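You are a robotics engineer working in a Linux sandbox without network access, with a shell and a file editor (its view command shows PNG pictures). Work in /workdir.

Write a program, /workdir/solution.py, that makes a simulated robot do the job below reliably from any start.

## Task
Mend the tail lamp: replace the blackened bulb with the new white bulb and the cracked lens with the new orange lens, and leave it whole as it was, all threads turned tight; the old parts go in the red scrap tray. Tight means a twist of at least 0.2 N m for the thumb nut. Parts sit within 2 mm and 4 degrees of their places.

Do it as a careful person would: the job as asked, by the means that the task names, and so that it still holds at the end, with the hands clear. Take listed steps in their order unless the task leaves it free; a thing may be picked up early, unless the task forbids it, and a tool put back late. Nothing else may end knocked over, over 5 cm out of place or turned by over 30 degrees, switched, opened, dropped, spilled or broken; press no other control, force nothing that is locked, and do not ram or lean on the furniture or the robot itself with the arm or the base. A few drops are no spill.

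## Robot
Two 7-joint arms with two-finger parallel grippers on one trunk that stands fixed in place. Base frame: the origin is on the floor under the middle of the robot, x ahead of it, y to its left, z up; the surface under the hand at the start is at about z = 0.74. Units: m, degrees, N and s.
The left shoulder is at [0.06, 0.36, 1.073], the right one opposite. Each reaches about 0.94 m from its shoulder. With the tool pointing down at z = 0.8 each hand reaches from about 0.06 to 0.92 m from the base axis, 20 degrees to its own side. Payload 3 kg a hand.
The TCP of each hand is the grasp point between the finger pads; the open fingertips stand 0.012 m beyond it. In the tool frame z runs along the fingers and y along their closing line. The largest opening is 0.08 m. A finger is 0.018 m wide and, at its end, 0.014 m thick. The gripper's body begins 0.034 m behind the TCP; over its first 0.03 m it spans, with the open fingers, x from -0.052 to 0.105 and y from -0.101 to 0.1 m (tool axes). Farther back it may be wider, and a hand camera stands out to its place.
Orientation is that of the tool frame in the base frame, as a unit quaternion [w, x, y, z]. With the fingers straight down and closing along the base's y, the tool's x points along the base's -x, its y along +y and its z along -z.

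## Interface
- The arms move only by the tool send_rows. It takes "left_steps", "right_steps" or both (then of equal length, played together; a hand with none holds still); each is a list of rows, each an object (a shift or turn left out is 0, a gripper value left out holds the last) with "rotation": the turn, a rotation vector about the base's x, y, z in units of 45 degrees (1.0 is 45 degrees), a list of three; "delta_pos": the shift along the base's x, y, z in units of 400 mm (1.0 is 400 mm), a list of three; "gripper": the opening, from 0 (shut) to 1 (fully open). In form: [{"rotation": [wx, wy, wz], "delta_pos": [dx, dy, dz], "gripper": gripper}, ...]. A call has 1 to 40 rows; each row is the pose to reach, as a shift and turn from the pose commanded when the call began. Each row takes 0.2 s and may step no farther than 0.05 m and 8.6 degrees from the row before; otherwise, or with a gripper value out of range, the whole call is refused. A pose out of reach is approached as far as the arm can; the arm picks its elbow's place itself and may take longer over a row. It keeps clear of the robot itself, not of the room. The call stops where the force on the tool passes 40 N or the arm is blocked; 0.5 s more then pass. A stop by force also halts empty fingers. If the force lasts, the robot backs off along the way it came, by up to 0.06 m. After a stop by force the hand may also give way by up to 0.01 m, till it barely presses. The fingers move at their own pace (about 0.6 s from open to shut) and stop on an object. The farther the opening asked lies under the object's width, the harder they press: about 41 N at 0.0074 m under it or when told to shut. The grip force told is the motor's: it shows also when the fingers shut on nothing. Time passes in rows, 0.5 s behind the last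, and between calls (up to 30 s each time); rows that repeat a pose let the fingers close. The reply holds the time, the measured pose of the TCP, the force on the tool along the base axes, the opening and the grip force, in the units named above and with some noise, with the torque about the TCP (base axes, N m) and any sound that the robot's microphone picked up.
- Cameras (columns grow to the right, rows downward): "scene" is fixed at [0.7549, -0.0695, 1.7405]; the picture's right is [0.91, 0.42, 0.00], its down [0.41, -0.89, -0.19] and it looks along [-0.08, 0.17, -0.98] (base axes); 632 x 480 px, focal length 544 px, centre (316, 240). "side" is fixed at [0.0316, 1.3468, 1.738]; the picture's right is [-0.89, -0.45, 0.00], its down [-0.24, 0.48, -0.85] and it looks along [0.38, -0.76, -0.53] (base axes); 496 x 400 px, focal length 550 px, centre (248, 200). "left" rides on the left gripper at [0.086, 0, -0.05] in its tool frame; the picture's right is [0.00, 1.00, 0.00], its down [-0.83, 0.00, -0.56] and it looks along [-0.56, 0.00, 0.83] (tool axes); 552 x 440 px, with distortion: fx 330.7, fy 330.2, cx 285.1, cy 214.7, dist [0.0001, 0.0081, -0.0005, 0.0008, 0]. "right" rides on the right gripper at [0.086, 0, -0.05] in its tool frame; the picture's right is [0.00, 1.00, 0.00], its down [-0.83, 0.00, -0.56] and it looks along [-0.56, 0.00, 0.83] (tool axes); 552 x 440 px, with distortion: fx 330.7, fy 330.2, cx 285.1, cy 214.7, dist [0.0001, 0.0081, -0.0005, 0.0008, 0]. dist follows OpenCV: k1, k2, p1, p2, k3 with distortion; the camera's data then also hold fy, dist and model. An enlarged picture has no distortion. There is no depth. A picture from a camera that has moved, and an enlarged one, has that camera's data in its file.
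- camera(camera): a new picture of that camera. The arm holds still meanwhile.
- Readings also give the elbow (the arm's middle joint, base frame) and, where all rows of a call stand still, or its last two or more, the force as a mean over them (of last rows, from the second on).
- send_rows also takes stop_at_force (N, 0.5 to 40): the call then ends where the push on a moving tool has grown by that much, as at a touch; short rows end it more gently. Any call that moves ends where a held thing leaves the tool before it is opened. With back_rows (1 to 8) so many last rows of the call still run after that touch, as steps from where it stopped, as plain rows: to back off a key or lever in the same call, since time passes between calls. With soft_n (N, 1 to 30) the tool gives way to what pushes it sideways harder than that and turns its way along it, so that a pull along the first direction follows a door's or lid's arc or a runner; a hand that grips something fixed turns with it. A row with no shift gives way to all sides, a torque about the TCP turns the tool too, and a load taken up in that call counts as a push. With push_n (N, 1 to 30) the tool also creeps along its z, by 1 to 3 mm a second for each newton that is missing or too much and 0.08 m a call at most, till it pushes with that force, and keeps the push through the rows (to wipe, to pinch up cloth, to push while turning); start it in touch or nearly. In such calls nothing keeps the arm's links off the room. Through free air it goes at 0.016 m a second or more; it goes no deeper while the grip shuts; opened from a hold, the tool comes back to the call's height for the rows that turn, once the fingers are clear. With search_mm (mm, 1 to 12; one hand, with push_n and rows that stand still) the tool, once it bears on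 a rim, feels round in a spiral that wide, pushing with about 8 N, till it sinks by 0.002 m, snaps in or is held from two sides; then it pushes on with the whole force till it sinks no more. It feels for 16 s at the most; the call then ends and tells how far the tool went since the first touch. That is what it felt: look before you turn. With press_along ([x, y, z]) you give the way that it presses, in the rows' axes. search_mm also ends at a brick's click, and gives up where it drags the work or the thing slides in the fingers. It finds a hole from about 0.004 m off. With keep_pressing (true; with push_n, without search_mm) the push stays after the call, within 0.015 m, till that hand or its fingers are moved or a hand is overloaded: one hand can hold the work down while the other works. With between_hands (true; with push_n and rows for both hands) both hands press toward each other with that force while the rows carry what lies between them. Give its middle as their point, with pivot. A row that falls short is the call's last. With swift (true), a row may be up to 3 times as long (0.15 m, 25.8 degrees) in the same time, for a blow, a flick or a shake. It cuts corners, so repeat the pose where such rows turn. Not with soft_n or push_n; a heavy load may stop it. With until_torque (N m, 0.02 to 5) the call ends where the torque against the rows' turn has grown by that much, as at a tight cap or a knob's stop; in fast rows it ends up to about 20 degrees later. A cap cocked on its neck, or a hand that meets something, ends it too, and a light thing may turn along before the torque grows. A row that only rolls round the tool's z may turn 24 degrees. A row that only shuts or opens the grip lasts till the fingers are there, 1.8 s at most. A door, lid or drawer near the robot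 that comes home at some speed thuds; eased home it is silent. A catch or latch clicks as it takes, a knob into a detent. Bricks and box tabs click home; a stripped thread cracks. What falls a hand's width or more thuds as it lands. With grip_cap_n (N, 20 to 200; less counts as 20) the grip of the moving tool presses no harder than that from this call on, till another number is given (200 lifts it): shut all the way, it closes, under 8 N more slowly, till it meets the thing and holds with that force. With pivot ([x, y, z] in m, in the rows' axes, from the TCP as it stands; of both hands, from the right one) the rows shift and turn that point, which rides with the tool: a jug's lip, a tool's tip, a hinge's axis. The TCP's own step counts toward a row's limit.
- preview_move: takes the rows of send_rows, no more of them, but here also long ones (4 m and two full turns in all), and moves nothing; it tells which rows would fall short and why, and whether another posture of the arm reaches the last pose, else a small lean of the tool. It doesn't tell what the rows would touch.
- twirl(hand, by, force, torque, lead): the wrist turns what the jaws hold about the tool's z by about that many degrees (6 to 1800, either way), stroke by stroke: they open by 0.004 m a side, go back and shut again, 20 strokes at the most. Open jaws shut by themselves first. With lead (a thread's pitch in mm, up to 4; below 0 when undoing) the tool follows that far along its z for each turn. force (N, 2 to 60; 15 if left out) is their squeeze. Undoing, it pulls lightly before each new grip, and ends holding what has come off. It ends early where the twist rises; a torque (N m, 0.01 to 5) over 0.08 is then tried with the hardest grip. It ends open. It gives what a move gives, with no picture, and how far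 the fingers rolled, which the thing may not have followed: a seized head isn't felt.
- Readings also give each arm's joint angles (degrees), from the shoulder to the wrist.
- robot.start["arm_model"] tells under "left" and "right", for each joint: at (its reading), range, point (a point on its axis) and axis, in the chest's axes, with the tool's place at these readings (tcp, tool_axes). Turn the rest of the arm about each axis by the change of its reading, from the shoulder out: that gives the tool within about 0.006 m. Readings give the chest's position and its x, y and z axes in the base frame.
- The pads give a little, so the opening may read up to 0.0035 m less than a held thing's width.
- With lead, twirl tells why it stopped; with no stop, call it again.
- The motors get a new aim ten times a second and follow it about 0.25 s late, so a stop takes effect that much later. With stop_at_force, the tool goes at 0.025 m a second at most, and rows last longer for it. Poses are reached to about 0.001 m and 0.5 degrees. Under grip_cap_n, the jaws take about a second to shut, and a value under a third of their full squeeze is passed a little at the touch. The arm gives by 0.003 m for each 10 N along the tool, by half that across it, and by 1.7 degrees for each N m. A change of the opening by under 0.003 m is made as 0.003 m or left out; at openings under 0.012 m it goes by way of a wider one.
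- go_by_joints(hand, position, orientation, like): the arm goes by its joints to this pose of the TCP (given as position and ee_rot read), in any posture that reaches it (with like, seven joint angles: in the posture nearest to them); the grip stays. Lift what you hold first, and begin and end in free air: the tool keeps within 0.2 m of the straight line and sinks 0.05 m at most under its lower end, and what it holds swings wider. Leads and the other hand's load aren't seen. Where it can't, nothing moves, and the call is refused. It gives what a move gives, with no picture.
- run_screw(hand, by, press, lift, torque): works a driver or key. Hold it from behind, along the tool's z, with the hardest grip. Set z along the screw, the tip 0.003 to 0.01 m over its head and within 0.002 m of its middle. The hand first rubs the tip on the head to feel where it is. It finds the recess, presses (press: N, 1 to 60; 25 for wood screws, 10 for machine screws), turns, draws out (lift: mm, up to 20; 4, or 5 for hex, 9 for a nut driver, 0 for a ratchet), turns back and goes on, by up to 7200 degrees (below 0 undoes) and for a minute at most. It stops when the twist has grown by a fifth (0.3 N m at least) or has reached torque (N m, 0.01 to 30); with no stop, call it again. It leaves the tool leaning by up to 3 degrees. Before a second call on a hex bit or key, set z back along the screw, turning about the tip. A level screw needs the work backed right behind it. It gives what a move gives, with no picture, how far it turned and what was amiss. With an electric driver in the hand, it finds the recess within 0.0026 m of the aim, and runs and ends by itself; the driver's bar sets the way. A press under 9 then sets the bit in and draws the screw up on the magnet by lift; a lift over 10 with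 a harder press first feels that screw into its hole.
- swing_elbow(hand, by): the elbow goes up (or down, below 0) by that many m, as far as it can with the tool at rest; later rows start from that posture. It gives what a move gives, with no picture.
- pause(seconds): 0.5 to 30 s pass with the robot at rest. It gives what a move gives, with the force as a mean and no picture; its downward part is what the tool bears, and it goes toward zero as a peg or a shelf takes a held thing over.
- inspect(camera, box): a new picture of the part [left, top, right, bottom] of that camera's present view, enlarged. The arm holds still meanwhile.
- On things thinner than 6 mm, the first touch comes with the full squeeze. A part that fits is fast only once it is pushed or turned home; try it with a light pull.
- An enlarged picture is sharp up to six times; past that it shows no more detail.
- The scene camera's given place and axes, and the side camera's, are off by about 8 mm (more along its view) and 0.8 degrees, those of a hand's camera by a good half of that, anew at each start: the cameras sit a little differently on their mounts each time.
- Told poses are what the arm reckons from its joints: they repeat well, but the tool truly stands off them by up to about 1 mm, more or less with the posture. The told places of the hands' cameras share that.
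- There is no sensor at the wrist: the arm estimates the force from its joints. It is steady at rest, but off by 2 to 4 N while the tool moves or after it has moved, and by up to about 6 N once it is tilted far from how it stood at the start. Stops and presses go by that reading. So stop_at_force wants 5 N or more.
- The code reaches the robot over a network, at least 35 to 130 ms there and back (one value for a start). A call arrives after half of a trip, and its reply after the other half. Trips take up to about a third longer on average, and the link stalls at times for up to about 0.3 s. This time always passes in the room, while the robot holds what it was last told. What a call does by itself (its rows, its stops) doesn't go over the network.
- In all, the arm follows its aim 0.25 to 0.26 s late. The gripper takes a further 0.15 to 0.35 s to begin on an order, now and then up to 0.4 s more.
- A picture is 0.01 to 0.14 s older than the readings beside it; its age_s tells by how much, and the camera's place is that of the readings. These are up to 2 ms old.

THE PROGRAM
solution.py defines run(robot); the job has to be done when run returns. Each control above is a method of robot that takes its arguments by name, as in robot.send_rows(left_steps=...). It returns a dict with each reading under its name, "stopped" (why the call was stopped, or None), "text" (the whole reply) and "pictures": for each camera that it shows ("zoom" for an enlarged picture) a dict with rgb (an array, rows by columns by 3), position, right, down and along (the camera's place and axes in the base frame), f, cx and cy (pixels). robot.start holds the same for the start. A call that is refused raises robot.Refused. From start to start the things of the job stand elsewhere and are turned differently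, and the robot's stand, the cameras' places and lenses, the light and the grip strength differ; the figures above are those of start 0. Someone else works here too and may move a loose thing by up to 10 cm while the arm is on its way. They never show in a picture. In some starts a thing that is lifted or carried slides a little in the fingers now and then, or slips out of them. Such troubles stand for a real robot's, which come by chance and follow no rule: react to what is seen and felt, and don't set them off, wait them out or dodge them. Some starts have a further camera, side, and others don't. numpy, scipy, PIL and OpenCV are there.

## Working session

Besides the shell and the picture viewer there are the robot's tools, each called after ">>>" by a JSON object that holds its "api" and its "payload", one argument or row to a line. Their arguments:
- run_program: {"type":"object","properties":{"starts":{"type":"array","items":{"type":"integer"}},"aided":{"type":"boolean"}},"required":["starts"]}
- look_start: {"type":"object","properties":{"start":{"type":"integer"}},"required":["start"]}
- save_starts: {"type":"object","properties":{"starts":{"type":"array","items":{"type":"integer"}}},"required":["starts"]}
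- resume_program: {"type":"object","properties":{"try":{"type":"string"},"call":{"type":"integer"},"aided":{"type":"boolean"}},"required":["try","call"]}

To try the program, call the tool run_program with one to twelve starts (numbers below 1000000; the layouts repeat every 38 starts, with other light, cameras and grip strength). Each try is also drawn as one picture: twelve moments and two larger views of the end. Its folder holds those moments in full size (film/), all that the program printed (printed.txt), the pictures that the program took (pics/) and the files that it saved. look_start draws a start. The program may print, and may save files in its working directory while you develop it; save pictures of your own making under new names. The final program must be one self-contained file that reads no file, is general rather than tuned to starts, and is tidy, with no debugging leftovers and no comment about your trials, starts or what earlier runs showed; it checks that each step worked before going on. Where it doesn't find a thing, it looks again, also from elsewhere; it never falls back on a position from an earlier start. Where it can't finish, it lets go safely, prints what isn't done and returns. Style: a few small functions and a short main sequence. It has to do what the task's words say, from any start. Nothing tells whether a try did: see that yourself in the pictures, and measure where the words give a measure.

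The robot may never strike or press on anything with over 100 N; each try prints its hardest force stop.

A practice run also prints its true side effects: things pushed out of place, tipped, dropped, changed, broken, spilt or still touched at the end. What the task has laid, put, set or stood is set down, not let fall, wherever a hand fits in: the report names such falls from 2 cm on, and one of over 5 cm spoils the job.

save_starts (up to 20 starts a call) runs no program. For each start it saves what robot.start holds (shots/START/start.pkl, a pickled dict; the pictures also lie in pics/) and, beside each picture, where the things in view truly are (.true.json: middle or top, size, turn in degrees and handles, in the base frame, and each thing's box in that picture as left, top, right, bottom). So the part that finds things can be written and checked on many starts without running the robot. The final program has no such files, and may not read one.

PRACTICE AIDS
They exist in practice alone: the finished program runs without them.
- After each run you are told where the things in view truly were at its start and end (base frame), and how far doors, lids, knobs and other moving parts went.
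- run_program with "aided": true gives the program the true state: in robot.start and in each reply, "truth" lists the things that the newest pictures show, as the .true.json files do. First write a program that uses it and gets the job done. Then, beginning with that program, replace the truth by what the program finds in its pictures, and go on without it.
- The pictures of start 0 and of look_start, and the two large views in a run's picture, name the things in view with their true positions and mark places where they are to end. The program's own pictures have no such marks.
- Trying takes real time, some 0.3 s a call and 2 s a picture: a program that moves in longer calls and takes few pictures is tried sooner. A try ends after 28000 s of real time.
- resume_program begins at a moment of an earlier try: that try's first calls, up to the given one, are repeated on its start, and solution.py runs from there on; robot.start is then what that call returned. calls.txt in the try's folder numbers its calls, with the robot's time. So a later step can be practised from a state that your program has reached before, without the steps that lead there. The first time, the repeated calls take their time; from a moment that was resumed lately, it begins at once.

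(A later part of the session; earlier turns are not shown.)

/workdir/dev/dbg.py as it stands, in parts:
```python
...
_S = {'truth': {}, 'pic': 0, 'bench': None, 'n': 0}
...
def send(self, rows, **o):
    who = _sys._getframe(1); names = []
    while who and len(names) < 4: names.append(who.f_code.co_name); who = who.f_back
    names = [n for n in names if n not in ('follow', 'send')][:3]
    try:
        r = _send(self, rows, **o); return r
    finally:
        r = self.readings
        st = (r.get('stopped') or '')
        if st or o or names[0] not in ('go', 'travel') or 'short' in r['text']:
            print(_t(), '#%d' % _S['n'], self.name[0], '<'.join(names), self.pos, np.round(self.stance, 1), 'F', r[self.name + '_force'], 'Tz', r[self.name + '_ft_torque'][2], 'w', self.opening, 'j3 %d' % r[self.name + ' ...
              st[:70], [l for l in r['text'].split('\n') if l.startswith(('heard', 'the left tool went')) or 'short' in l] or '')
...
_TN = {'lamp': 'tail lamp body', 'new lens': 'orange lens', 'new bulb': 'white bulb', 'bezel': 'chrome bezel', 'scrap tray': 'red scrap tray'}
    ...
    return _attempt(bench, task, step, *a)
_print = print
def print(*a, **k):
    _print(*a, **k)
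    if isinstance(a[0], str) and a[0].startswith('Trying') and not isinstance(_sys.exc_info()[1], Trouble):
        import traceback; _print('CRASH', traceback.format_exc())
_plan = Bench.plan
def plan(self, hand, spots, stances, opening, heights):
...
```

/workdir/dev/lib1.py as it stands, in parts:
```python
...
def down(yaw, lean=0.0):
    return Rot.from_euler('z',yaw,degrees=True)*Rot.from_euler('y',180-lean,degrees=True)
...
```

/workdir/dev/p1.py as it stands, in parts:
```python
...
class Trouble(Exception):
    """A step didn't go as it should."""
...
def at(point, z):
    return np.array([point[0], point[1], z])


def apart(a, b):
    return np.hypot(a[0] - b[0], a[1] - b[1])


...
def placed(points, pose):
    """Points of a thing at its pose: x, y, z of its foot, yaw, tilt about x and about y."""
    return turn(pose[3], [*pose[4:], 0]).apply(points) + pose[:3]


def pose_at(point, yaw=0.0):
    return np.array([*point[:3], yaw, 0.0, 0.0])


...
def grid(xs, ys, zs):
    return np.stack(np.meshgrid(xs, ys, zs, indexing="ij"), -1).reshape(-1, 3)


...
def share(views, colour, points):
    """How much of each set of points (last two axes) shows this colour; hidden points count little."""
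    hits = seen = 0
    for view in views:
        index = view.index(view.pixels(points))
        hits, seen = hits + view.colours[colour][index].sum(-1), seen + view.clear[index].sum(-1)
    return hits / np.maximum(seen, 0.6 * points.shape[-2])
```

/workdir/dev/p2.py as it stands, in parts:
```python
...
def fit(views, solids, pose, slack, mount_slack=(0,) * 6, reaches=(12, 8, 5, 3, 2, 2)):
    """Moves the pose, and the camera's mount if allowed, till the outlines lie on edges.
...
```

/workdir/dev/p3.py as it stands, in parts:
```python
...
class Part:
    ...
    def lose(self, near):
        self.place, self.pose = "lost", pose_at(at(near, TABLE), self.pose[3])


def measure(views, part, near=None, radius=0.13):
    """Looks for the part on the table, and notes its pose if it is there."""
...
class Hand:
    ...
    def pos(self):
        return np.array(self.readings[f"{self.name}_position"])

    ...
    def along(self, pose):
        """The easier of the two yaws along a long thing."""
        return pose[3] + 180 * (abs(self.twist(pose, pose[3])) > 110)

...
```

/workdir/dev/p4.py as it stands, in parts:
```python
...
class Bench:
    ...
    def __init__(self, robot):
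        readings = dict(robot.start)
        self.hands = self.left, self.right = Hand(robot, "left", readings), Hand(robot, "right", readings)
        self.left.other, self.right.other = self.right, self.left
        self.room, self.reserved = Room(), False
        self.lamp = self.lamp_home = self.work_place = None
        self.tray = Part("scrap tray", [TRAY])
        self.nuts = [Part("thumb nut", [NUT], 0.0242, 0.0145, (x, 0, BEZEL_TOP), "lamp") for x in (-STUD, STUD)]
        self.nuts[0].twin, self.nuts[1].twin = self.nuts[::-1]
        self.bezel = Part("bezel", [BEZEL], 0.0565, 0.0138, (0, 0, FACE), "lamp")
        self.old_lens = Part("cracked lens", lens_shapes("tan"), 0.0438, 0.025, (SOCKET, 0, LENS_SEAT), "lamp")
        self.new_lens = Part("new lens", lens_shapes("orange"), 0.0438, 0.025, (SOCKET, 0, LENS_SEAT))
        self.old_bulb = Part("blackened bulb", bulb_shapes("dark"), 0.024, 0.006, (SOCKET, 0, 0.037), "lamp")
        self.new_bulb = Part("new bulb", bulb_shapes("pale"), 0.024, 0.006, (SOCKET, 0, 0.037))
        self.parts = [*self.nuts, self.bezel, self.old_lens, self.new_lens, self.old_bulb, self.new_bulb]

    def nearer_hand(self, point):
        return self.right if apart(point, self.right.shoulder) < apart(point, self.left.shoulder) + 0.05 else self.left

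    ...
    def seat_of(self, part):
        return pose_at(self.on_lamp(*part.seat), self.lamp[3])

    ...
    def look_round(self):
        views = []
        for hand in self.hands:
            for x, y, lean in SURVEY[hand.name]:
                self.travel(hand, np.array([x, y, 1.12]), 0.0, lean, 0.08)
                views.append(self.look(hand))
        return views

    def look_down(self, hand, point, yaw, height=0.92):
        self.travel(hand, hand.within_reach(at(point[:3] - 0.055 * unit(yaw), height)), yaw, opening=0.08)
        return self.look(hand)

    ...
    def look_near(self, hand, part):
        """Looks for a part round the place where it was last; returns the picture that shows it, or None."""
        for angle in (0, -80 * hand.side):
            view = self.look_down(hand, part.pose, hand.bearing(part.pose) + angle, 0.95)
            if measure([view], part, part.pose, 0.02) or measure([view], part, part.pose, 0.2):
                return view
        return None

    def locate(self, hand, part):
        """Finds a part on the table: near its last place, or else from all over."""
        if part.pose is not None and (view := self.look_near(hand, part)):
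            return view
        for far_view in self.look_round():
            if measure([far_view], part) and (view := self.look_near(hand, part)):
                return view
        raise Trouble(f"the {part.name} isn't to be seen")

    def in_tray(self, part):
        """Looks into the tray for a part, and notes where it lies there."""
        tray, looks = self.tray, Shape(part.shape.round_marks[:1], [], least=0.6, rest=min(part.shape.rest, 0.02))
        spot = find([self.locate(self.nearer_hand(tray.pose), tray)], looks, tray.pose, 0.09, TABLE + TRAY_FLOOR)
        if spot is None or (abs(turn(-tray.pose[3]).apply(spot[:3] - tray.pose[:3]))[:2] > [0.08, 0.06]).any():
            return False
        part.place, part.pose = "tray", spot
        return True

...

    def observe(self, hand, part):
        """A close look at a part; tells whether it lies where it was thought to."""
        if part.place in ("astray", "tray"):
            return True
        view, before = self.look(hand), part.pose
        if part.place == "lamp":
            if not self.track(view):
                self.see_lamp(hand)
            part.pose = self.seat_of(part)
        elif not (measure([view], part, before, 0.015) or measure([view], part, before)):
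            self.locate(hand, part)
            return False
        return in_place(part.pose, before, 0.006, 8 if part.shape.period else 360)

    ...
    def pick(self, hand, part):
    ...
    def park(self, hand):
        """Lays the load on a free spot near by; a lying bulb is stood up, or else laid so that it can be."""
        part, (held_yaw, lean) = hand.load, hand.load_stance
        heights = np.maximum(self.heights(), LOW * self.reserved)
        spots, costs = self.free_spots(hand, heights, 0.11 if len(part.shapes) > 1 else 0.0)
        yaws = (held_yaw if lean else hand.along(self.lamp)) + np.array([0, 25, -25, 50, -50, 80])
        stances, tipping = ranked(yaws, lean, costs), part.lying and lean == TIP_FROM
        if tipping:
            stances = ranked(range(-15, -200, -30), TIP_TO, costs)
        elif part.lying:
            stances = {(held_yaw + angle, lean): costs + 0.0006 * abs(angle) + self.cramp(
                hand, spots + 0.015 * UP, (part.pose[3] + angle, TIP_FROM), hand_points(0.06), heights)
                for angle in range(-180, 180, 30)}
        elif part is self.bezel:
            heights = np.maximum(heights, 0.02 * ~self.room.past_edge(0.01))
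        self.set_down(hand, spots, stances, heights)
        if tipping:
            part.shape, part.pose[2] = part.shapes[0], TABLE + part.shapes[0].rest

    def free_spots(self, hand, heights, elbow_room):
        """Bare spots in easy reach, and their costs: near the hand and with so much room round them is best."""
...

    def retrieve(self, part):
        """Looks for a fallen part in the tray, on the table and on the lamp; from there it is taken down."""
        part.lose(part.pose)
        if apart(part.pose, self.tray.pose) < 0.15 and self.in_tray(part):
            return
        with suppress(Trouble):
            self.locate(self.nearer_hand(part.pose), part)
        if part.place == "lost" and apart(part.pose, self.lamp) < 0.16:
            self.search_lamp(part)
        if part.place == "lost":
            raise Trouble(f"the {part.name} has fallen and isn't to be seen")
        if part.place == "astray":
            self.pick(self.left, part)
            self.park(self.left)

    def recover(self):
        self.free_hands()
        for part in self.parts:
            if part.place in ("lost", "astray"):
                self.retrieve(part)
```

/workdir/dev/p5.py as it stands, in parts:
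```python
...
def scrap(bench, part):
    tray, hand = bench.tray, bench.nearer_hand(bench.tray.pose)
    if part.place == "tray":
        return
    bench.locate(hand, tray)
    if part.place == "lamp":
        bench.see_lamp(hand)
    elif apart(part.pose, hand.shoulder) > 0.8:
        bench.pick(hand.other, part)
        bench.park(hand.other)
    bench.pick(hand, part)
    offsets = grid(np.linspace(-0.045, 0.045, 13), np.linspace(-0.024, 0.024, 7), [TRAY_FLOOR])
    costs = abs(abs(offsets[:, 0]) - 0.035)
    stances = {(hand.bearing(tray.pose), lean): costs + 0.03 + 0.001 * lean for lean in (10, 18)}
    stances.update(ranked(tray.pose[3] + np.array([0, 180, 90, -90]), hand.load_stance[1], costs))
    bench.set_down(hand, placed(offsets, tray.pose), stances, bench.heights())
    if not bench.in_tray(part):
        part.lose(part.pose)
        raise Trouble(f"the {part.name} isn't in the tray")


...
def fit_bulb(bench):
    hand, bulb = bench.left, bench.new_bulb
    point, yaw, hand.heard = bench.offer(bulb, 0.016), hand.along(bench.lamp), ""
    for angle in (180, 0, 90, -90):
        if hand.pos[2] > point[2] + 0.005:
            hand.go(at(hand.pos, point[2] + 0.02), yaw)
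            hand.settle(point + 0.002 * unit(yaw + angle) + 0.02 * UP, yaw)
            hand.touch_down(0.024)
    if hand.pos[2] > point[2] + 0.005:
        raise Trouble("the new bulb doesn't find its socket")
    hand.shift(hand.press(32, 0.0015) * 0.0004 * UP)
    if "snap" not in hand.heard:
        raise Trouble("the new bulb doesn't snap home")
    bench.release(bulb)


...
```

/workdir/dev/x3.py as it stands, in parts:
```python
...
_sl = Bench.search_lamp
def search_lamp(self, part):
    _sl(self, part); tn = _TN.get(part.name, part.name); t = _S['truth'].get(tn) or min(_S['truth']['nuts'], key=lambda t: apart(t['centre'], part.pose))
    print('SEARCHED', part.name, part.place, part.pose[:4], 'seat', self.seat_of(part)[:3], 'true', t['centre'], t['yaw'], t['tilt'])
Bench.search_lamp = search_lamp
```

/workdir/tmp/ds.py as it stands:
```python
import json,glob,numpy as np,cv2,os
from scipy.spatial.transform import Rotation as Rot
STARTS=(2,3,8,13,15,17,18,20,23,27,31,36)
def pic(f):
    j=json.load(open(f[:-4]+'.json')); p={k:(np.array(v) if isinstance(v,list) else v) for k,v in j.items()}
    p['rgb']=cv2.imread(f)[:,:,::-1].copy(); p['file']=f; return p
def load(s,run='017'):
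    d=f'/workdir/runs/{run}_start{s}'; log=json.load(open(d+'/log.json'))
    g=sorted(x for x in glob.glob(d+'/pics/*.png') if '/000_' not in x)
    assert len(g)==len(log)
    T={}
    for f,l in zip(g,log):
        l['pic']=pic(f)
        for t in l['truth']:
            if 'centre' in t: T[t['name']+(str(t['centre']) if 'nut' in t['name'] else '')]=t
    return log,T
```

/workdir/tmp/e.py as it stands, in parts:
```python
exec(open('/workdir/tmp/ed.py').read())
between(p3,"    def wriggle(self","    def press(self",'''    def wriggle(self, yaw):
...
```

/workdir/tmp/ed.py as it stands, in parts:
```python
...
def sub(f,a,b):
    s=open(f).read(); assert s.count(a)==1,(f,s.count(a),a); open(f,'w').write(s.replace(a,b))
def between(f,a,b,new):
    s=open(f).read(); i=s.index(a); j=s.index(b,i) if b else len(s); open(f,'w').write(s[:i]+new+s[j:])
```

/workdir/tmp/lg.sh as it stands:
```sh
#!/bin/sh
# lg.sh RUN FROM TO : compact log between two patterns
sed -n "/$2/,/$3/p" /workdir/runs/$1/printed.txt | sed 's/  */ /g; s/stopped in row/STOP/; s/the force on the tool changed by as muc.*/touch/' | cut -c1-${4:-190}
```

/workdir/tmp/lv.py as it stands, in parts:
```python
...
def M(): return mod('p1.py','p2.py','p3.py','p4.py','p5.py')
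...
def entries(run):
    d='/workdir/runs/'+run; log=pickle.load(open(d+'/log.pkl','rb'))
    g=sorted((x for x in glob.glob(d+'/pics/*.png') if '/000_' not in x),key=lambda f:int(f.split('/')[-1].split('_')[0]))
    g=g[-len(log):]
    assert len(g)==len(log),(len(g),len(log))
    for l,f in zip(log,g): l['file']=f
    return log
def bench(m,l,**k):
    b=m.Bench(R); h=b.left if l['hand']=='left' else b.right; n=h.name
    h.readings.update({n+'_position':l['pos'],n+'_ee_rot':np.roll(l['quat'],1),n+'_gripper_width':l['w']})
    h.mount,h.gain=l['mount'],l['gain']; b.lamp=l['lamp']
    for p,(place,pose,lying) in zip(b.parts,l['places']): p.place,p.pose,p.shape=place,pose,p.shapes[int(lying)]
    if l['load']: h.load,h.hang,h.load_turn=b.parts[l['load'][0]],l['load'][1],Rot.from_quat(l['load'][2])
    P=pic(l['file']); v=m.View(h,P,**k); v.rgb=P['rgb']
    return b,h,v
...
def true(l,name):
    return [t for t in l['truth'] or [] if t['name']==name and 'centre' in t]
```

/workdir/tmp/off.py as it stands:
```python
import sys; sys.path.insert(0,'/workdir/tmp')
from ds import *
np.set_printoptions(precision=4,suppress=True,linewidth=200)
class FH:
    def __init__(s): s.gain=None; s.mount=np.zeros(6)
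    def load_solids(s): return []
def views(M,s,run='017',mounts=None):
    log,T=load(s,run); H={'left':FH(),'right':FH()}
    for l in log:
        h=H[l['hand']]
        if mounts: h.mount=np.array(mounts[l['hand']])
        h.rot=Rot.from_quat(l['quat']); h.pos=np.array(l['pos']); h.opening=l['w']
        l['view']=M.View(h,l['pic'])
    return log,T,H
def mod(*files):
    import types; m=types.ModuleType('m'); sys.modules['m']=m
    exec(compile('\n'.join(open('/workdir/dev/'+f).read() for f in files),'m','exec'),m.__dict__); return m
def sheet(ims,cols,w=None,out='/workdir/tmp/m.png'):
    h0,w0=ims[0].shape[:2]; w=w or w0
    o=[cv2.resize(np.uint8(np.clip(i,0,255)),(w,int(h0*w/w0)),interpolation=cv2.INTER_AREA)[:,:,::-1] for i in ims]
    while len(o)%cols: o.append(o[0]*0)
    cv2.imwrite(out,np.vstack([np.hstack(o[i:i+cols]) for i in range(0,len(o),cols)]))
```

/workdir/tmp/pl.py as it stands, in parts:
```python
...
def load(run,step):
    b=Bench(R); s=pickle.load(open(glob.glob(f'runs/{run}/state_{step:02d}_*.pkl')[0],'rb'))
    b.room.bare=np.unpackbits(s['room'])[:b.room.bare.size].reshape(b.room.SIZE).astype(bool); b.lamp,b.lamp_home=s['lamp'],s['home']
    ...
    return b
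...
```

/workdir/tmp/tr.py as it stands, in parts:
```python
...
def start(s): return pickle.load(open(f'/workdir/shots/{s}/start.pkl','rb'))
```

View /workdir/runs/027_start1/film.png

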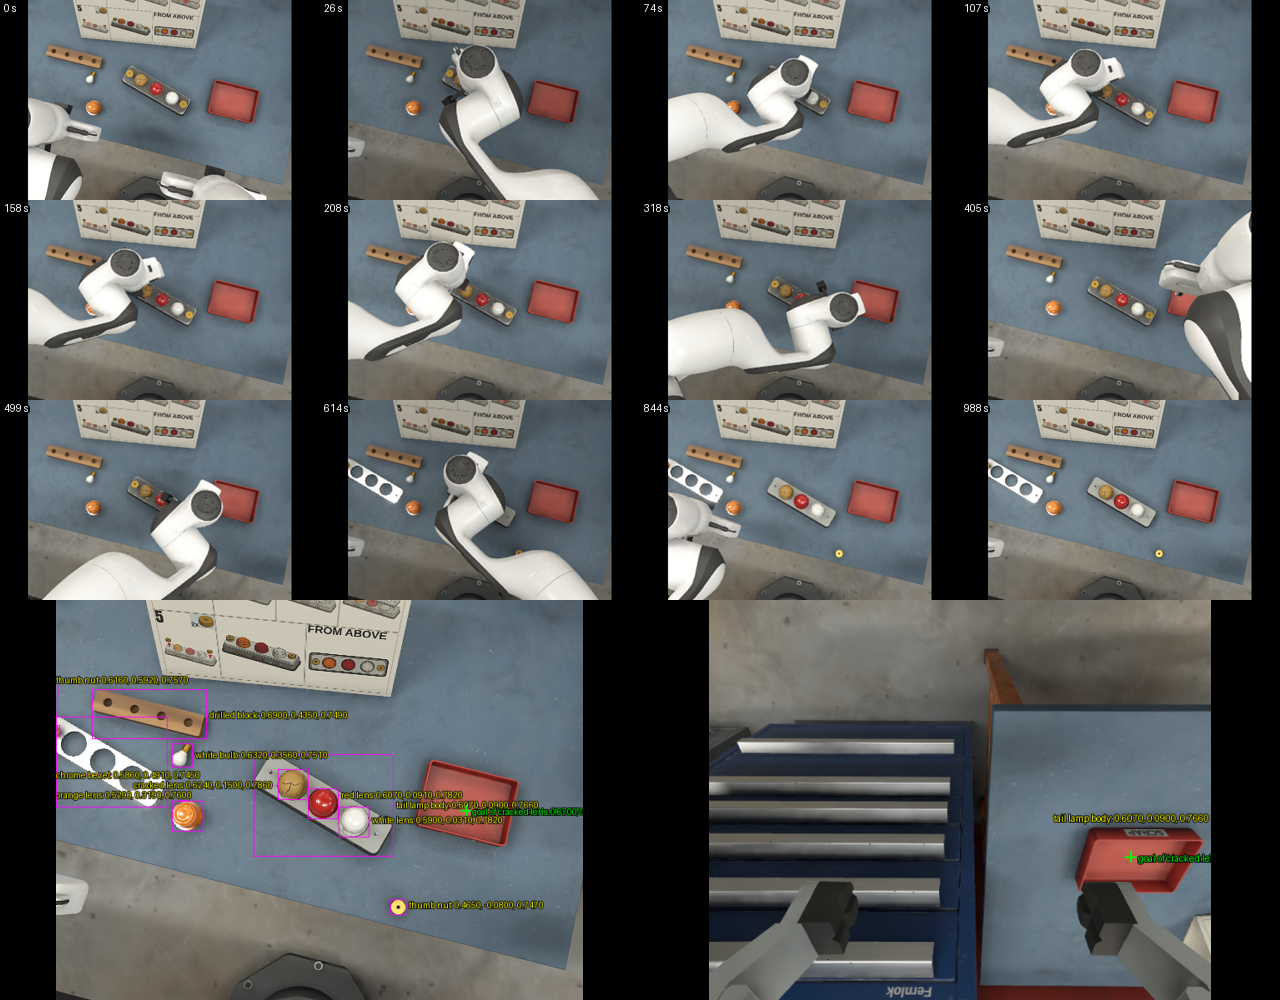

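```bash
cd /workdir && grep -H "left the tool\|the held thing left" runs/*/printed.txt | sed 's/  */ /g; s/printed.txt//; s/F \[.*w 0/w 0/; s/stopped in row.*//' | cut -c1-150 | tail -40
cat > tmp/t9.py <<'E'
from lv import *
import re,time
m=M()
def score(b,part,views,near):
    shape,lowest=part.shapes[0],b.seat_of(part)[2]
    (colour, marks), steps = shape.round_marks[0], 0.008 * np.arange(-4, 5)
    spots,best,bp=m.at(near,lowest)+m.grid(steps,steps,[0.0,0.01,0.02]),(0,0,0),None
    sel=spots[m.share(views,colour,spots[:,None]+marks)>0.4]
    for spot in sel:
        pose,_,ma=m.fit(views,shape.solids,m.pose_at(spot,b.lamp[3]),[0.004]*3+[2*bool(shape.period),3,3])
        sh=m.share(views,colour,m.placed(marks,pose))
        s=ma*sh*(pose[2]>lowest-0.005)
        if s>best[0]: best,bp=(s,ma,sh),pose
    return np.round(best,2),bp,len(sel)
for s in sys.argv[1:]:
    L=entries('027_start'+s)
    for i in range(len(L)-1):
        if L[i]['hand']=='left' and abs(L[i]['pos'][2]-0.9)<0.003 and abs(L[i+1]['pos'][2]-0.9)<0.003:
            b,h,v=bench(m,L[i]); b2,h2,v2=bench(m,L[i+1])
            lost=[p for p in b.parts if p.place=='lost']
            if not lost: continue
            t=time.time(); print(s,L[i]['n'],'POS',lost[0].name,*score(b,lost[0],[v,v2],lost[0].pose),'%.0fs'%(time.time()-t),flush=True)
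            for p in b.parts:
                if p.place in('table','tray') and m.apart(b.seat_of(p),lost[0].pose)<0.08:
                    print('     neg',p.name,*score(b,p,[v,v2],b.seat_of(p)),flush=True)
E
cd tmp; for s in 0 1 3 4 12; do python3 t9.py $s > o9_$s.txt 2>&1 & done; wait; cat o9_*.txt
```

```text
runs/009_start35/:turn l t 397.6 [0.5811 0.0884 0.7811] [-78.6 -0.5 -0.3] w 0.0025 0.1 ['
runs/021_start5/: 351.0 #125 l shift<pick<take_off_bezel [0.6389 0.0402 0.8004] [-113.9 0.4] w 0.0428 j3 33 
runs/024_start36/: 638.2 #317 l shift<back_off<recover [0.5436 0.1732 0.8459] [-89.8 -2.8] w 0.041 j3 -7 
runs/024_start8/: 866.9 #436 l shift<pick<fetch [ 0.5115 -0.0806 0.7798] [-72.5 -0.3] w 0.0182 j3 12 
runs/027_start1/: 434.3 #167 l send2<shift<pick [ 0.5816 -0.0125 0.8446] [-105.6 0.3] w 0.0191 j3 0 
runs/027_start12/: 612.4 #295 l send2<wriggle<fit_bezel [0.6498 0.0365 0.7994] [-106. 0.2] w 0.0426 j3 9 
runs/027_start7/: 359.7 #124 l send2<go<set_down [ 0.4797 -0.1541 0.7761] [-90.2 0.2] w 0.0466 j3 18 
0 110 POS thumb nut [0.97 0.97 1.  ] [   0.6079    0.1809    0.784  -425.344    -0.704     0.1878] 30 1s
     neg new lens [0 0 0] None 0
     neg new bulb [0.23 0.45 0.5 ] [   0.5976    0.1641    0.7737 -425.344     0.6224    0.1228] 11
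0 185 POS thumb nut [0.93 0.95 0.98] [   0.6952   -0.0133    0.7846 -425.0309    0.47     -0.0023] 27 1s
0 237 POS bezel [0.7 0.7 1. ] [   0.6496    0.0822    0.7672 -425.4178    0.0464   -0.031 ] 241 19s
     neg new lens [0 0 0] None 0
     neg new bulb [0.24 0.35 0.7 ] [   0.6387    0.1099    0.7947 -425.4643   -0.3818   -0.1137] 72
1 158 POS thumb nut [0.95 0.95 1.  ] [   0.5815   -0.0121    0.7852 -105.4479    0.544    -0.4677] 31 1s
1 196 POS thumb nut [0.95 0.95 1.  ] [   0.5799   -0.0124    0.7843 -105.4479   -0.2685   -0.0116] 30 1s
1 249 POS bezel [0.68 0.68 1.  ] [   0.6063    0.0906    0.7676 -106.2635   -0.0714    0.1423] 241 19s
     neg new lens [0 0 0] None 0
     neg new bulb [0.16 0.28 0.57] [   0.6322    0.1174    0.7739 -106.149     0.1252    0.4795] 7
12 323 POS bezel [0.76 0.76 1.  ] [   0.6504    0.0379    0.7672 -105.8665    0.045     0.2191] 241 20s
     neg cracked lens [0 0 0] None 0
     neg blackened bulb [0 0 0] None 0
3 157 POS thumb nut [0.91 0.95 0.95] [   0.5246    0.0281    0.7847 -474.9694   -0.6858   -0.1374] 28 1s
3 225 POS bezel [0.71 0.71 1.  ] [   0.5687    0.1238    0.768  -475.9025    0.0281    0.0386] 240 19s
     neg new lens [0 0 0] None 0
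     neg new bulb [0 0 0] None 0
3 283 POS cracked lens [0.73 0.73 1.  ] [   0.5955    0.1796    0.7626 -475.986    -0.6097    0.4974] 110 3s
     neg thumb nut [0.21 0.36 0.57] [   0.5838    0.187     0.7747 -475.986    -0.0522   -0.4014] 7
     neg bezel [0.48 0.48 1.  ] [   0.5736    0.1271    0.7637 -475.2802    2.0808    6.9127] 239
     neg new lens [0 0 0] None 0
     neg new bulb [0.25 0.3  0.85] [   0.6175    0.2089    0.7783 -475.986     0.0922    0.0581] 31
4 84 POS thumb nut [0.89 0.91 0.98] [  0.5172   0.1934   0.7845 278.804    0.1039  -0.3821] 28 1s
     neg new lens [0 0 0] None 0
     neg new bulb [0.23 0.47 0.5 ] [  0.5455   0.1183   0.7738 278.804    0.1207   1.5422] 16
4 152 POS thumb nut [0.95 0.97 0.98] [  0.5487  -0.0167   0.7845 278.1685  -0.0904  -0.4768] 26 1s
4 203 POS bezel [0.75 0.75 1.  ] [  0.5338   0.0884   0.7679 278.5389   0.1272  -0.3011] 243 20s
     neg new lens [0 0 0] None 0
     neg new bulb [0.34 0.38 0.9 ] [  0.5409   0.1178   0.7789 278.3444  -0.3784   0.411 ] 94
4 259 POS cracked lens [0.73 0.73 1.  ] [  0.5265   0.1494   0.7616 278.4575  -0.6673  -2.0304] 102 1s
     neg thumb nut [0 0 0] None 0
     neg bezel [0.4  0.41 0.97] [  0.5373   0.0927   0.7644 279.0209  -2.8865   5.8452] 243
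     neg new lens [0 0 0] None 0
     neg new bulb [0.24 0.41 0.57] [  0.5079   0.1182   0.7742 278.4575   0.149   -0.2827] 38
4 381 POS blackened bulb [0.61 0.72 0.85] [  0.5276   0.1499   0.7785 277.728    0.8057  -0.4561] 19 0s
     neg thumb nut [0 0 0] None 0
     neg bezel [0.55 0.55 1.  ] [  0.5325   0.0928   0.7633 277.4285   0.813  -10.3506] 242
     neg cracked lens [0 0 0] None 0
     neg new lens [0 0 0] None 0
     neg new bulb [0.34 0.38 0.9 ] [  0.5098   0.1197   0.7735 277.728    0.5356  -0.236 ] 112
```

```bash
cd /workdir && sed -n 268,335p runs/027_start9/printed.txt | sed 's/  */ /g; s/send2<//; s/stopped in row/STOP/; s/the force on the tool ch.*/touch/' | cut -c1-175; echo; sed -n 316,329p runs/027_start12/printed.txt | sed 's/  */ /g; s/send2<//' | cut -c1-175
```

```text
 537.2 #242 l travel<offer [0.6001 0.175 0.8521] [-81.8 -0.2] F [-1.3, -0.4, -2.0] Tz 0.09 w 0.0239 j3 10 
 537.2 held new bulb true offset [-0. -0.1 15.1] hang [-0.4 -0. 6.2] yaw -121.0 -82 tilt 1
 537.2 #243 fit check_hold new bulb [0.5997 0.1764 0.8491] [-81.8 1.7 -0.6] m 0.70 moved [-0.5 1.7 3.2] ('ERR', [-0.3, 1.4], 0.837, -121.0, 1) 
 537.2 #243 fit track lamp [0.6089 0.1149 0.74 ] [-442. 0. 0.] m 0.90 moved [ 0.1 -0.1 0. ] ('ERR', [-0.1, -1.1], 0.766, -82.0, 0) 
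 538.5 #244 l travel<offer [0.6007 0.1743 0.8476] [-82.3 -0.1] F [-0.9, -0.3, -2.0] Tz -0.01 w 0.0239 j3 11 
 540.9 #245 l go<offer [0.6002 0.175 0.8009] [-82.3 0.4] F [1.2, 0.3, -0.7] Tz -0.05 w 0.0239 j3 10 
 541.6 #246 l go<settle [0.6006 0.1734 0.8003] [-81.8 -0.3] F [1.4, -0.3, -0.4] Tz 0.09 w 0.0239 j3 9 
 542.4 #247 l go<settle [0.6008 0.1741 0.8013] [-81.8 -0. ] F [0.5, -0.7, 0.1] Tz 0.06 w 0.0239 j3 9 
 543.1 #248 l go<settle [0.6004 0.174 0.8013] [-82.1 0.1] F [0.8, 0.2, -1.2] Tz 0.03 w 0.0239 j3 9 
 544.4 #249 l shift<touch_down [0.6005 0.1742 0.7993] [-82.1 0.1] F [0.3, 1.5, -0.6] Tz 0.0 w 0.0239 j3 9 STOP 3 (left hand): touch
 545.1 #250 l go<fit_bulb [0.6005 0.1742 0.8005] [-82.1 0.1] F [0.7, 0.6, -1.6] Tz 0.04 w 0.0239 j3 9 
 545.9 #251 l go<settle [0.5994 0.1758 0.7994] [-82.1 -0. ] F [0.4, 0.7, -2.6] Tz 0.0 w 0.0239 j3 9 
 546.6 #252 l go<settle [0.6006 0.1761 0.8 ] [-81.7 0.1] F [-0.1, 1.1, -2.0] Tz 0.05 w 0.0239 j3 9 
 547.4 #253 l go<settle [0.6005 0.1762 0.7999] [-82.1 0. ] F [0.4, 1.2, -1.5] Tz 0.08 w 0.0238 j3 9 
 549.9 #254 l shift<touch_down [0.6 0.1767 0.7851] [-82.1 0.1] F [0.5, 1.5, -2.2] Tz 0.01 w 0.0238 j3 9 STOP 10 (left hand): touch
 550.6 #255 l go<fit_bulb [0.6006 0.176 0.7994] [-82.1 -0.3] F [1.0, -0.9, -1.6] Tz 0.0 w 0.0238 j3 9 
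 551.4 #256 l go<settle [0.5998 0.1723 0.7999] [-82.1 0.1] F [-0.7, -0.4, -2.2] Tz 0.0 w 0.0238 j3 9 
 552.1 #257 l go<settle [0.6015 0.1721 0.8004] [-81.7 -0. ] F [0.0, 0.7, -1.9] Tz -0.15 w 0.0238 j3 9 
 552.9 #258 l go<settle [0.6008 0.1717 0.8001] [-82.3 -0.2] F [0.6, 0.2, -0.8] Tz 0.13 w 0.0238 j3 9 
 554.0 #259 l shift<touch_down [0.6015 0.1714 0.7995] [-82.1 -0.2] F [0.2, 0.5, -0.7] Tz 0.1 w 0.0238 j3 9 STOP 3 (left hand): touch
 554.8 #260 l go<fit_bulb [0.5998 0.1719 0.7996] [-81.7 0.4] F [0.4, 0.1, -1.1] Tz -0.07 w 0.0238 j3 10 
 555.5 #261 l go<settle [0.6033 0.1746 0.8005] [-82.1 -0.3] F [0.5, 0.0, -0.4] Tz 0.04 w 0.0238 j3 9 
 556.3 #262 l go<settle [0.6021 0.1738 0.7995] [-82.1 0.4] F [-0.1, 0.5, -2.1] Tz 0.04 w 0.0238 j3 10 
 557.0 #263 l go<settle [0.6029 0.1744 0.8004] [-82.1 -0.2] F [0.0, 0.0, -1.0] Tz 0.03 w 0.0238 j3 9 
 558.2 #264 l shift<touch_down [0.6033 0.174 0.7994] [-82.1 -0.2] F [0.0, 0.8, -0.6] Tz 0.01 w 0.0238 j3 9 STOP 3 (left hand): touch
 559.0 #265 l go<fit_bulb [0.6024 0.1743 0.8006] [-82.1 -0.2] F [0.9, 0.4, -2.1] Tz 0.02 w 0.0238 j3 9 
 559.7 #266 l go<settle [0.5984 0.1738 0.7995] [-81.8 0.3] F [2.0, -0.1, -1.3] Tz -0.07 w 0.0238 j3 10 
 560.5 #267 l go<settle [0.5984 0.1739 0.7995] [-81.8 0. ] F [1.8, 0.7, -0.4] Tz -0.05 w 0.0238 j3 9 
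 561.2 #268 l go<settle [0.599 0.1728 0.8 ] [-82.1 -0.1] F [1.2, -0.4, -1.2] Tz 0.02 w 0.0238 j3 9 
 562.5 #269 l shift<touch_down [0.5995 0.1732 0.7994] [-82.1 -0.1] F [0.8, -0.1, -1.7] Tz 0.01 w 0.0238 j3 9 STOP 4 (left hand): touch
Trying to fit the new bulb: the new bulb doesn't find its socket
 563.2 #270 r grip<let_go [ 0.4004 -0.4195 1.0399] [-0. -0.3] F [-0.4, 1.1, 1.3] Tz 0.15 w 0.08 j3 -3 
 564.1 #271 l shift<back_off [0.5993 0.1737 0.8445] [-82.1 -0.1] F [0.7, 0.5, -3.4] Tz -0.12 w 0.0238 j3 11 
 564.1 plan set_down [0.4501 0.0527 0.774 ] -442.0 0
 566.4 #272 l travel<set_down [0.4492 0.053 0.822 ] [-82.1 -0.1] F [0.8, -0.2, -0.7] Tz 0.06 w 0.0238 j3 15 
 568.6 #273 l go<set_down [0.4502 0.0523 0.7813] [-82.1 0.3] F [0.7, 0.7, -1.1] Tz 0.08 w 0.0238 j3 12 
 570.0 #274 l shift<touch_down [0.4505 0.0523 0.7773] [-82.1 0.3] F [0.4, 1.4, -0.8] Tz 0.02 w 0.0238 j3 12 STOP 4 (left hand): touch
 571.1 #275 l grip<let_go [0.4505 0.0523 0.7773] [-82.1 0.3] F [0.7, 1.5, -0.7] Tz 0.02 w 0.0398 j3 12 
 572.1 #276 l shift<back_off [0.4502 0.0522 0.8224] [-82.1 0.3] F [1.5, 0.1, -1.8] Tz -0.09 w 0.0398 j3 15 
 574.3 #277 l travel<look_down [0.6018 0.1689 0.9199] [-81.8 -0.2] F [0.9, 0.1, -2.9] Tz -0.03 w 0.0798 j3 13 
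 574.3 #278 fit track lamp [0.6084 0.1157 0.74 ] [-442.1 0. 0. ] m 0.94 moved [-0.6 0.8 0. ] ('ERR', [-0.6, -0.3], 0.766, -82.0, 0) 
 574.3 plan reach_for [0.4504 0.0546 0.777 ] -442.1 0
 577.2 #279 l travel<reach_for [0.45 0.0554 0.8275] [-82.3 -0.2] F [1.0, 0.9, -1.5] Tz 0.02 w 0.0413 j3 16 
 577.2 #280 fit measure new bulb [0.515 0.0713 0.771 ] [0. 0. 0.] m 0.30 moved [-4. 3.9 0. ] ('ERR', [-24.0, 14.3], 0.751, -94.0, 80) 
 577.2 #280 fit measure new bulb [0.5304 0.056 0.753 ] [5.1 0. 0. ] m 0.91 moved [-3. -0.6 0. ] ('ERR', [-8.6, -1.0], 0.751, -94.0, 80) 
 577.2 plan reach_for [0.5304 0.056 0.759 ] 5.1 25.0
 580.4 #281 l travel<reach_for [0.5309 0.0559 0.8086] [5.6 0.1] F [0.3, 0.4, -2.2] Tz 0.06 w 0.0413 j3 -1 
 580.4 #282 fit measure new bulb [0.513 0.0516 0.771 ] [0. 0. 0.] m 0.29 moved [-2.4 -2.9 0. ] ('ERR', [-26.0, -5.4], 0.751, -94.0, 80) 
 580.4 #282 fit measure new bulb [0.5296 0.056 0.753 ] [6.1 0. 0. ] m 0.93 moved [-3.9 3. 0. ] ('ERR', [-9.4, -1.0], 0.751, -94.0, 80) 
 582.1 #283 l go<settle [0.5292 0.0561 0.8087] [ 5.9 25. ] F [0.9, 0.8, -0.3] Tz -0.01 w 0.0413 j3 -35 
 584.5 #284 l go<lower [0.5297 0.0558 0.7608] [ 6. 25.2] F [1.3, 1.1, -1.7] Tz -0.04 w 0.0413 j3 -33 
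 585.2 #285 l go<lower [0.5294 0.0556 0.7587] [ 6.1 24.8] F [0.8, -0.2, -0.9] Tz 0.06 w 0.0413 j3 -32 
 586.8 #286 l grip<clasp [0.5294 0.0556 0.7587] [ 6.1 24.8] F [1.0, -0.1, -1.1] Tz 0.03 w 0.0237 j3 -32 
 587.5 #287 l shift<pick [0.5294 0.056 0.7841] [ 6.1 24.8] F [1.1, 0.7, -1.7] Tz -0.05 w 0.0237 j3 -33 
 587.5 plan set_down [0.4486 0.0496 0.7722] -105 -55.0
 592.2 #288 l travel<set_down [0.4488 0.0492 0.8206] [-105.2 -55. ] F [-0.9, 0.6, 0.0] Tz -0.07 w 0.0237 j3 11 
 594.4 #289 l go<set_down [0.4479 0.0502 0.7804] [-104.7 -54.9] F [1.5, -0.6, 0.0] Tz 0.1 w 0.0237 j3 10 
 596.1 #290 l shift<touch_down [0.4488 0.0498 0.7737] [-104.7 -54.9] F [2.5, -1.4, 2.6] Tz 0.14 w 0.0237 j3 10 STOP 6 (left hand): touch
 597.0 #291 l grip<let_go [0.4488 0.0498 0.7737] [-104.6 -54.8] F [2.4, -1.3, 2.8] Tz 0.14 w 0.0397 j3 10 
 598.0 #292 l shift<back_off [0.445 0.0357 0.8108] [-104.9 -54.9] F [0.4, -1.1, -1.4] Tz -0.08 w 0.0397 j3 11 
 598.0 plan reach_for [0.4502 0.0552 0.777 ] -442.1 0
 600.2 #293 l travel<reach_for [0.4497 0.0549 0.8275] [-82.1 -0.1] F [0.7, -1.3, -0.6] Tz -0.07 w 0.0427 j3 21 
 600.2 #294 fit measure new bulb [0.4491 0.0546 0.771 ] [0. 0. 0.] m 1.00 moved [-4.1 4. 0. ] ('ERR', [0.1, -0.4], 0.762, 120.0, 0) 
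 600.2 #294 fit measure new bulb [0.4534 0.0383 0.753 ] [105.8 0. 0. ] m 0.37 moved [ 0.1 -1.9 0. ] ('ERR', [4.4, -16.7], 0.762, 120.0, 0) 
 601.1 #295 l go<settle [0.4498 0.0554 0.8272] [-82.1 0.3] F [1.4, -1.1, -0.9] Tz -0.07 w 0.0427 j3 21 
 601.9 #296 l go<settle [0.4486 0.0544 0.8276] [-82.1 -0.2] F [1.8, -0.2, -1.1] Tz -0.04 w 0.0427 j3 21 
 602.6 #297 l go<settle [0.4486 0.0544 0.8275] [-82.1 -0.2] F [1.8, -0.2, -1.0] Tz -0.04 w 0.0427 j3 21 
 605.1 #298 l go<lower [0.4495 0.0548 0.7792] [-81.7 0.3] F [1.0, -0.8, -1.6] Tz 0.01 w 0.0427 j3 16 

 594.7 #285 l go<settle [0.6147 0.4298 0.8033] [-105.9 0.1] F [-1.7, 1.0, 0.1] Tz 0.03 w 0.076 j3 5 
 597.2 #286 l go<lower [0.6152 0.4306 0.7556] [-105.9 0.1] F [-1.9, 2.1, 2.9] Tz 0.11 w 0.076 j3 3 
 598.0 #287 l go<lower [0.615 0.429 0.7544] [-106.4 -0.5] F [-1.4, -0.4, 0.8] Tz -0.08 w 0.076 j3 3 
 599.7 #288 l grip<clasp [0.6143 0.4295 0.7545] [-106.3 -0.3] F [-0.8, 1.2, 0.6] Tz -0.16 w 0.0566 j3 3 
 600.4 #289 l shift<pick [0.6139 0.4292 0.7784] [-106.3 -0.3] F [0.6, 1.3, -2.5] Tz -0.11 w 0.0566 j3 4 
 603.8 #290 l travel<offer [0.5739 0.0599 0.8291] [-106. 0.1] F [-0.9, 1.6, -2.2] Tz -0.15 w 0.0566 j3 9 
 603.8 held bezel true offset [-0.8 0.3 10.1] hang [ 0.3 0. 14.5] yaw -106.0 -106 tilt 1
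 603.8 #291 fit check_hold bezel [0.5741 0.0597 0.8139] [-105.9 -0.4 0.2] m 0.89 moved [ 0.1 -0.5 -0.7] ('ERR', [0.1, 0.7], 0.819, -106.0, 1) 
 603.8 #291 fit track lamp [0.6508 0.0377 0.74 ] [-106.5 0. 0. ] m 0.72 moved [ 0.2 -0.3 0. ] ('ERR', [0.8, 0.7], 0.766, -106.0, 0) 
 605.5 #292 l travel<offer [0.6506 0.0382 0.8245] [-106. 0.2] F [-0.9, -1.2, -2.6] Tz -0.06 w 0.0566 j3 9 
 606.6 #293 l go<offer [0.6502 0.0381 0.8122] [-106. -0.3] F [-2.3, -0.1, -2.3] Tz -0.04 w 0.0566 j3 8 
 608.5 #294 l shift<touch_down [0.6502 0.0383 0.8024] [-106. -0.3] F [-2.1, 0.4, -2.2] Tz -0.31 w 0.0566 j3 8 stopped in row 7 (left hand): the force on the tool changed by as
 612.4 #295 l wriggle<fit_bezel [0.6498 0.0365 0.7994] [-106. 0.2] F [-1.6, 1.4, 2.2] Tz -0.03 w 0.0426 j3 9 stopped in row 15 (left hand): the held thing left the tool; the c
Trying to put the bezel back: the bezel slipped out of the fingers
```

```bash
cd /workdir && cat > tmp/e30.py <<'E'
exec(open('/workdir/tmp/ed.py').read())
sub(p4,'''        self.nuts[0].twin, self.nuts[1].twin = self.nuts[::-1]
''','')
sub(p4,'''        self.parts = [*self.nuts, self.bezel, self.old_lens, self.new_lens, self.old_bulb, self.new_bulb]
''','''        self.parts = [*self.nuts, self.bezel, self.old_lens, self.new_lens, self.old_bulb, self.new_bulb]
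        for one, other in (self.nuts, (self.old_lens, self.new_lens), (self.old_bulb, self.new_bulb)):
            one.twin, other.twin = other, one
''')
between(p4,'    def locate(self','    def in_tray(self','''    def locate(self, hand, part):
        """Finds a part on the table: near its last place, or else from all over and then from close by."""
        if part.pose is not None and (view := self.look_near(hand, part)):
            return view
        before = part.place, part.pose, part.shape
        for far_view in self.look_round():
            if measure([far_view], part) and (view := self.look_near(self.nearer_hand(part.pose), part)):
                return view
        part.place, part.pose, part.shape = before
        raise Trouble(f"the {part.name} isn't to be seen")

''')
between(p4,'    def search_lamp(self','    def observe(self','''    def search_lamp(self, part):
        """Looks from two sides for a part that has fallen on the lamp; returns the best match and its pose."""
        hand, shape, lowest = self.left, part.shapes[0], self.seat_of(part)[2]
        views = [self.look_down(hand, part.pose, hand.along(self.lamp) + angle, 0.9) for angle in (-50, 50)]
        (colour, marks), steps = shape.round_marks[0], 0.008 * np.arange(-4, 5)
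        spots, best = at(part.pose, lowest) + grid(steps, steps, [0.0, 0.01, 0.02]), (0.0, None)
        slack = [0.004, 0.004, 0.004, 2 * bool(shape.period), 3, 3]
        for spot in spots[share(views, colour, spots[:, None] + marks) > 0.4]:
            pose, _, matched = fit(views, shape.solids, pose_at(spot, self.lamp[3]), slack)
            score = matched * share(views, colour, placed(marks, pose)) * (pose[2] > lowest - 0.005)
            if score > best[0]:
                best = score, pose_at(at(pose, max(pose[2], lowest)), pose[3])
        return best

''')
between(p4,'    def retrieve(self','    def recover(self','''    def retrieve(self, part):
        """Looks for a fallen part on the lamp, in the tray and on the table; from the lamp it is taken down."""
        part.lose(part.pose)
        score, pose = self.search_lamp(part) if apart(part.pose, self.lamp) < 0.16 else (0.0, None)
        if score < 0.58:
            if part is not self.bezel and apart(part.pose, self.tray.pose) < 0.13 and self.in_tray(part):
                return
            with suppress(Trouble):
                self.locate(self.nearer_hand(part.pose), part)
                return
        if score < 0.38:
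            raise Trouble(f"the {part.name} has fallen and isn't to be seen")
        part.place, part.pose, part.shape = "astray", pose, part.shapes[0]
        if part not in (self.old_lens, self.old_bulb):
            self.pick(self.left, part)
            self.park(self.left)

''')
sub(p4,'''        spots, costs = self.free_spots(hand, heights, 0.11 if len(part.shapes) > 1 else 0.0)
''','''        spots, costs = self.free_spots(hand, heights, 0.11 if part is self.new_bulb else 0.0)
        if part in (self.old_lens, self.old_bulb):
            costs += 3 * np.maximum(apart(spots.T, self.nearer_hand(self.tray.pose).shoulder) - 0.66, 0)
''')
sub(p5,'''    elif apart(part.pose, hand.shoulder) > 0.8:''','''    elif part.place == "table" and apart(part.pose, hand.shoulder) > 0.78:''')
s=open(p5).read(); s=s.replace('hand.pos[2] > point[2] + 0.005:','hand.pos[2] > point[2] + 0.009:'); open(p5,'w').write(s)
sub(dbg,'''_print = print
def print(*a, **k):
    _print(*a, **k)
    if isinstance(a[0], str) and a[0].startswith('Trying') and not isinstance(_sys.exc_info()[1], Trouble):
        import traceback; _print('CRASH', traceback.format_exc())
''','''import builtins as _b
def print(*a, **k):
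    with open('log.txt', 'a') as f:
        _b.print(*a, file=f)
        if isinstance(a[0], str) and a[0].startswith(('Trying', 'FORCED', 'Not done', 'The tail')): _b.print(*a)
        if isinstance(a[0], str) and a[0].startswith('Trying') and not isinstance(_sys.exc_info()[1], Trouble):
            import traceback; _b.print('CRASH', traceback.format_exc(), file=f); _b.print('CRASH')
''')
sub(dbg,"names = [n for n in names if n not in ('follow', 'send')][:3]","names = [n for n in names if n not in ('follow', 'send', 'send2')][:3]")
between('/workdir/dev/x3.py','def search_lamp(self','Bench.search_lamp = search_lamp','''def search_lamp(self, part):
    r = _sl(self, part); tn = _TN.get(part.name, part.name); t = _S['truth'].get(tn) or min(_S['truth']['nuts'], key=lambda t: apart(t['centre'], part.pose))
    print('SEARCHED', part.name, r, 'seat', self.seat_of(part)[:3], 'true', t['centre'], t['yaw'], t['tilt']); return r
''')
E
cat tmp/ed.py; python3 tmp/e30.py && sed -i 's#printed.txt#log.txt#' tmp/lg.sh && ./mk.sh dev/dbg.py dev/x3.py && grep -n "0.009" dev/p5.py && sed -n '/def locate/,/def in_tray/p' dev/p4.py
```

```text
p1,p2,p3,p4,p5,dbg=['/workdir/dev/%s.py'%k for k in ('p1','p2','p3','p4','p5','dbg')]
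def sub(f,a,b):
    s=open(f).read(); assert s.count(a)==1,(f,s.count(a),a); open(f,'w').write(s.replace(a,b))
def between(f,a,b,new):
    s=open(f).read(); i=s.index(a); j=s.index(b,i) if b else len(s); open(f,'w').write(s[:i]+new+s[j:])
1480 solution.py
163:    if share([view], "dark", placed(disc(0.009, 0.0) + bulb.seat, bench.lamp)) < 0.4:
192:        if hand.pos[2] > point[2] + 0.009:
196:    if hand.pos[2] > point[2] + 0.009:
    def locate(self, hand, part):
        """Finds a part on the table: near its last place, or else from all over and then from close by."""
        if part.pose is not None and (view := self.look_near(hand, part)):
            return view
        before = part.place, part.pose, part.shape
        for far_view in self.look_round():
            if measure([far_view], part) and (view := self.look_near(self.nearer_hand(part.pose), part)):
                return view
        part.place, part.pose, part.shape = before
        raise Trouble(f"the {part.name} isn't to be seen")

    def in_tray(self, part):
```

```bash
cd /workdir && python3 - <<'E'
import pickle,glob
for s in (7,9,14,16,19,20):
    try: print(s,pickle.load(open(f'shots/{s}/start.pkl','rb'))['left_position'])
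    except Exception as e: print(s,e)
E
cat > tmp/t10.py <<'E'
from lv import *
m=M()
for s in sys.argv[1:]:
    L=entries('027_start'+s)
    for l in L:
        if l['hand']!='right' or abs(l['pos'][2]-0.95)>0.003 or not l['mount'].any(): continue
        t=true(l,'red scrap tray')
        if not t or m.apart(t[0]['centre'],l['pos'])>0.07: continue
        b,h,v=bench(m,l); b.tray.pose=m.pose_at(m.at(t[0]['centre'],0.74),t[0]['yaw']); b.locate=lambda *a: v
        was=[p.name for p in b.parts if p.place=='tray']
        print(s,l['n'],was,'->',[p.name for p in b.parts if p is not b.bezel and b.in_tray(p)])
E
cd tmp; python3 t10.py 6 9 10 11 12 31 36 7 | head -50
```

```text
7 [0.4695, 0.399, 1.0519]
9 [0.4527, 0.3201, 1.043]
14 [0.5171, 0.1856, 1.0203]
16 [0.4365, 0.2703, 1.0803]
19 [0.554, 0.2913, 0.993]
20 [0.596, 0.2922, 1.0231]
6 129 [] -> []
6 146 [] -> ['cracked lens']
6 179 ['cracked lens'] -> ['cracked lens']
6 197 ['cracked lens'] -> ['cracked lens', 'blackened bulb']
9 129 [] -> []
9 148 [] -> ['cracked lens']
9 183 ['cracked lens'] -> ['cracked lens']
9 201 ['cracked lens'] -> ['cracked lens', 'blackened bulb']
10 135 [] -> []
10 155 [] -> ['cracked lens']
10 189 ['cracked lens'] -> ['cracked lens']
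10 206 ['cracked lens'] -> ['thumb nut', 'thumb nut', 'cracked lens', 'blackened bulb']
11 130 [] -> []
11 149 [] -> ['thumb nut', 'thumb nut', 'cracked lens']
11 179 ['cracked lens'] -> ['thumb nut', 'thumb nut', 'cracked lens']
11 198 ['cracked lens'] -> ['thumb nut', 'thumb nut', 'cracked lens', 'blackened bulb']
12 132 [] -> []
12 152 [] -> ['cracked lens']
12 182 ['cracked lens'] -> ['cracked lens']
12 201 ['cracked lens'] -> ['cracked lens', 'blackened bulb']
31 129 [] -> []
31 148 [] -> ['cracked lens']
31 182 ['cracked lens'] -> ['cracked lens']
31 198 ['cracked lens'] -> ['cracked lens', 'blackened bulb']
36 143 [] -> []
36 162 [] -> ['cracked lens']
36 193 ['cracked lens'] -> ['cracked lens']
36 212 ['cracked lens'] -> ['cracked lens', 'blackened bulb']
7 131 [] -> []
7 133 ['bezel'] -> []
7 151 ['bezel'] -> ['cracked lens']
7 182 ['bezel', 'cracked lens'] -> ['cracked lens']
7 200 ['bezel', 'cracked lens'] -> ['cracked lens']
7 218 ['bezel', 'cracked lens'] -> ['cracked lens']
7 236 ['bezel', 'cracked lens'] -> ['cracked lens']
7 254 ['bezel', 'cracked lens'] -> ['cracked lens']
7 271 ['bezel', 'cracked lens'] -> ['cracked lens']
7 289 ['bezel', 'cracked lens'] -> ['cracked lens']
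```

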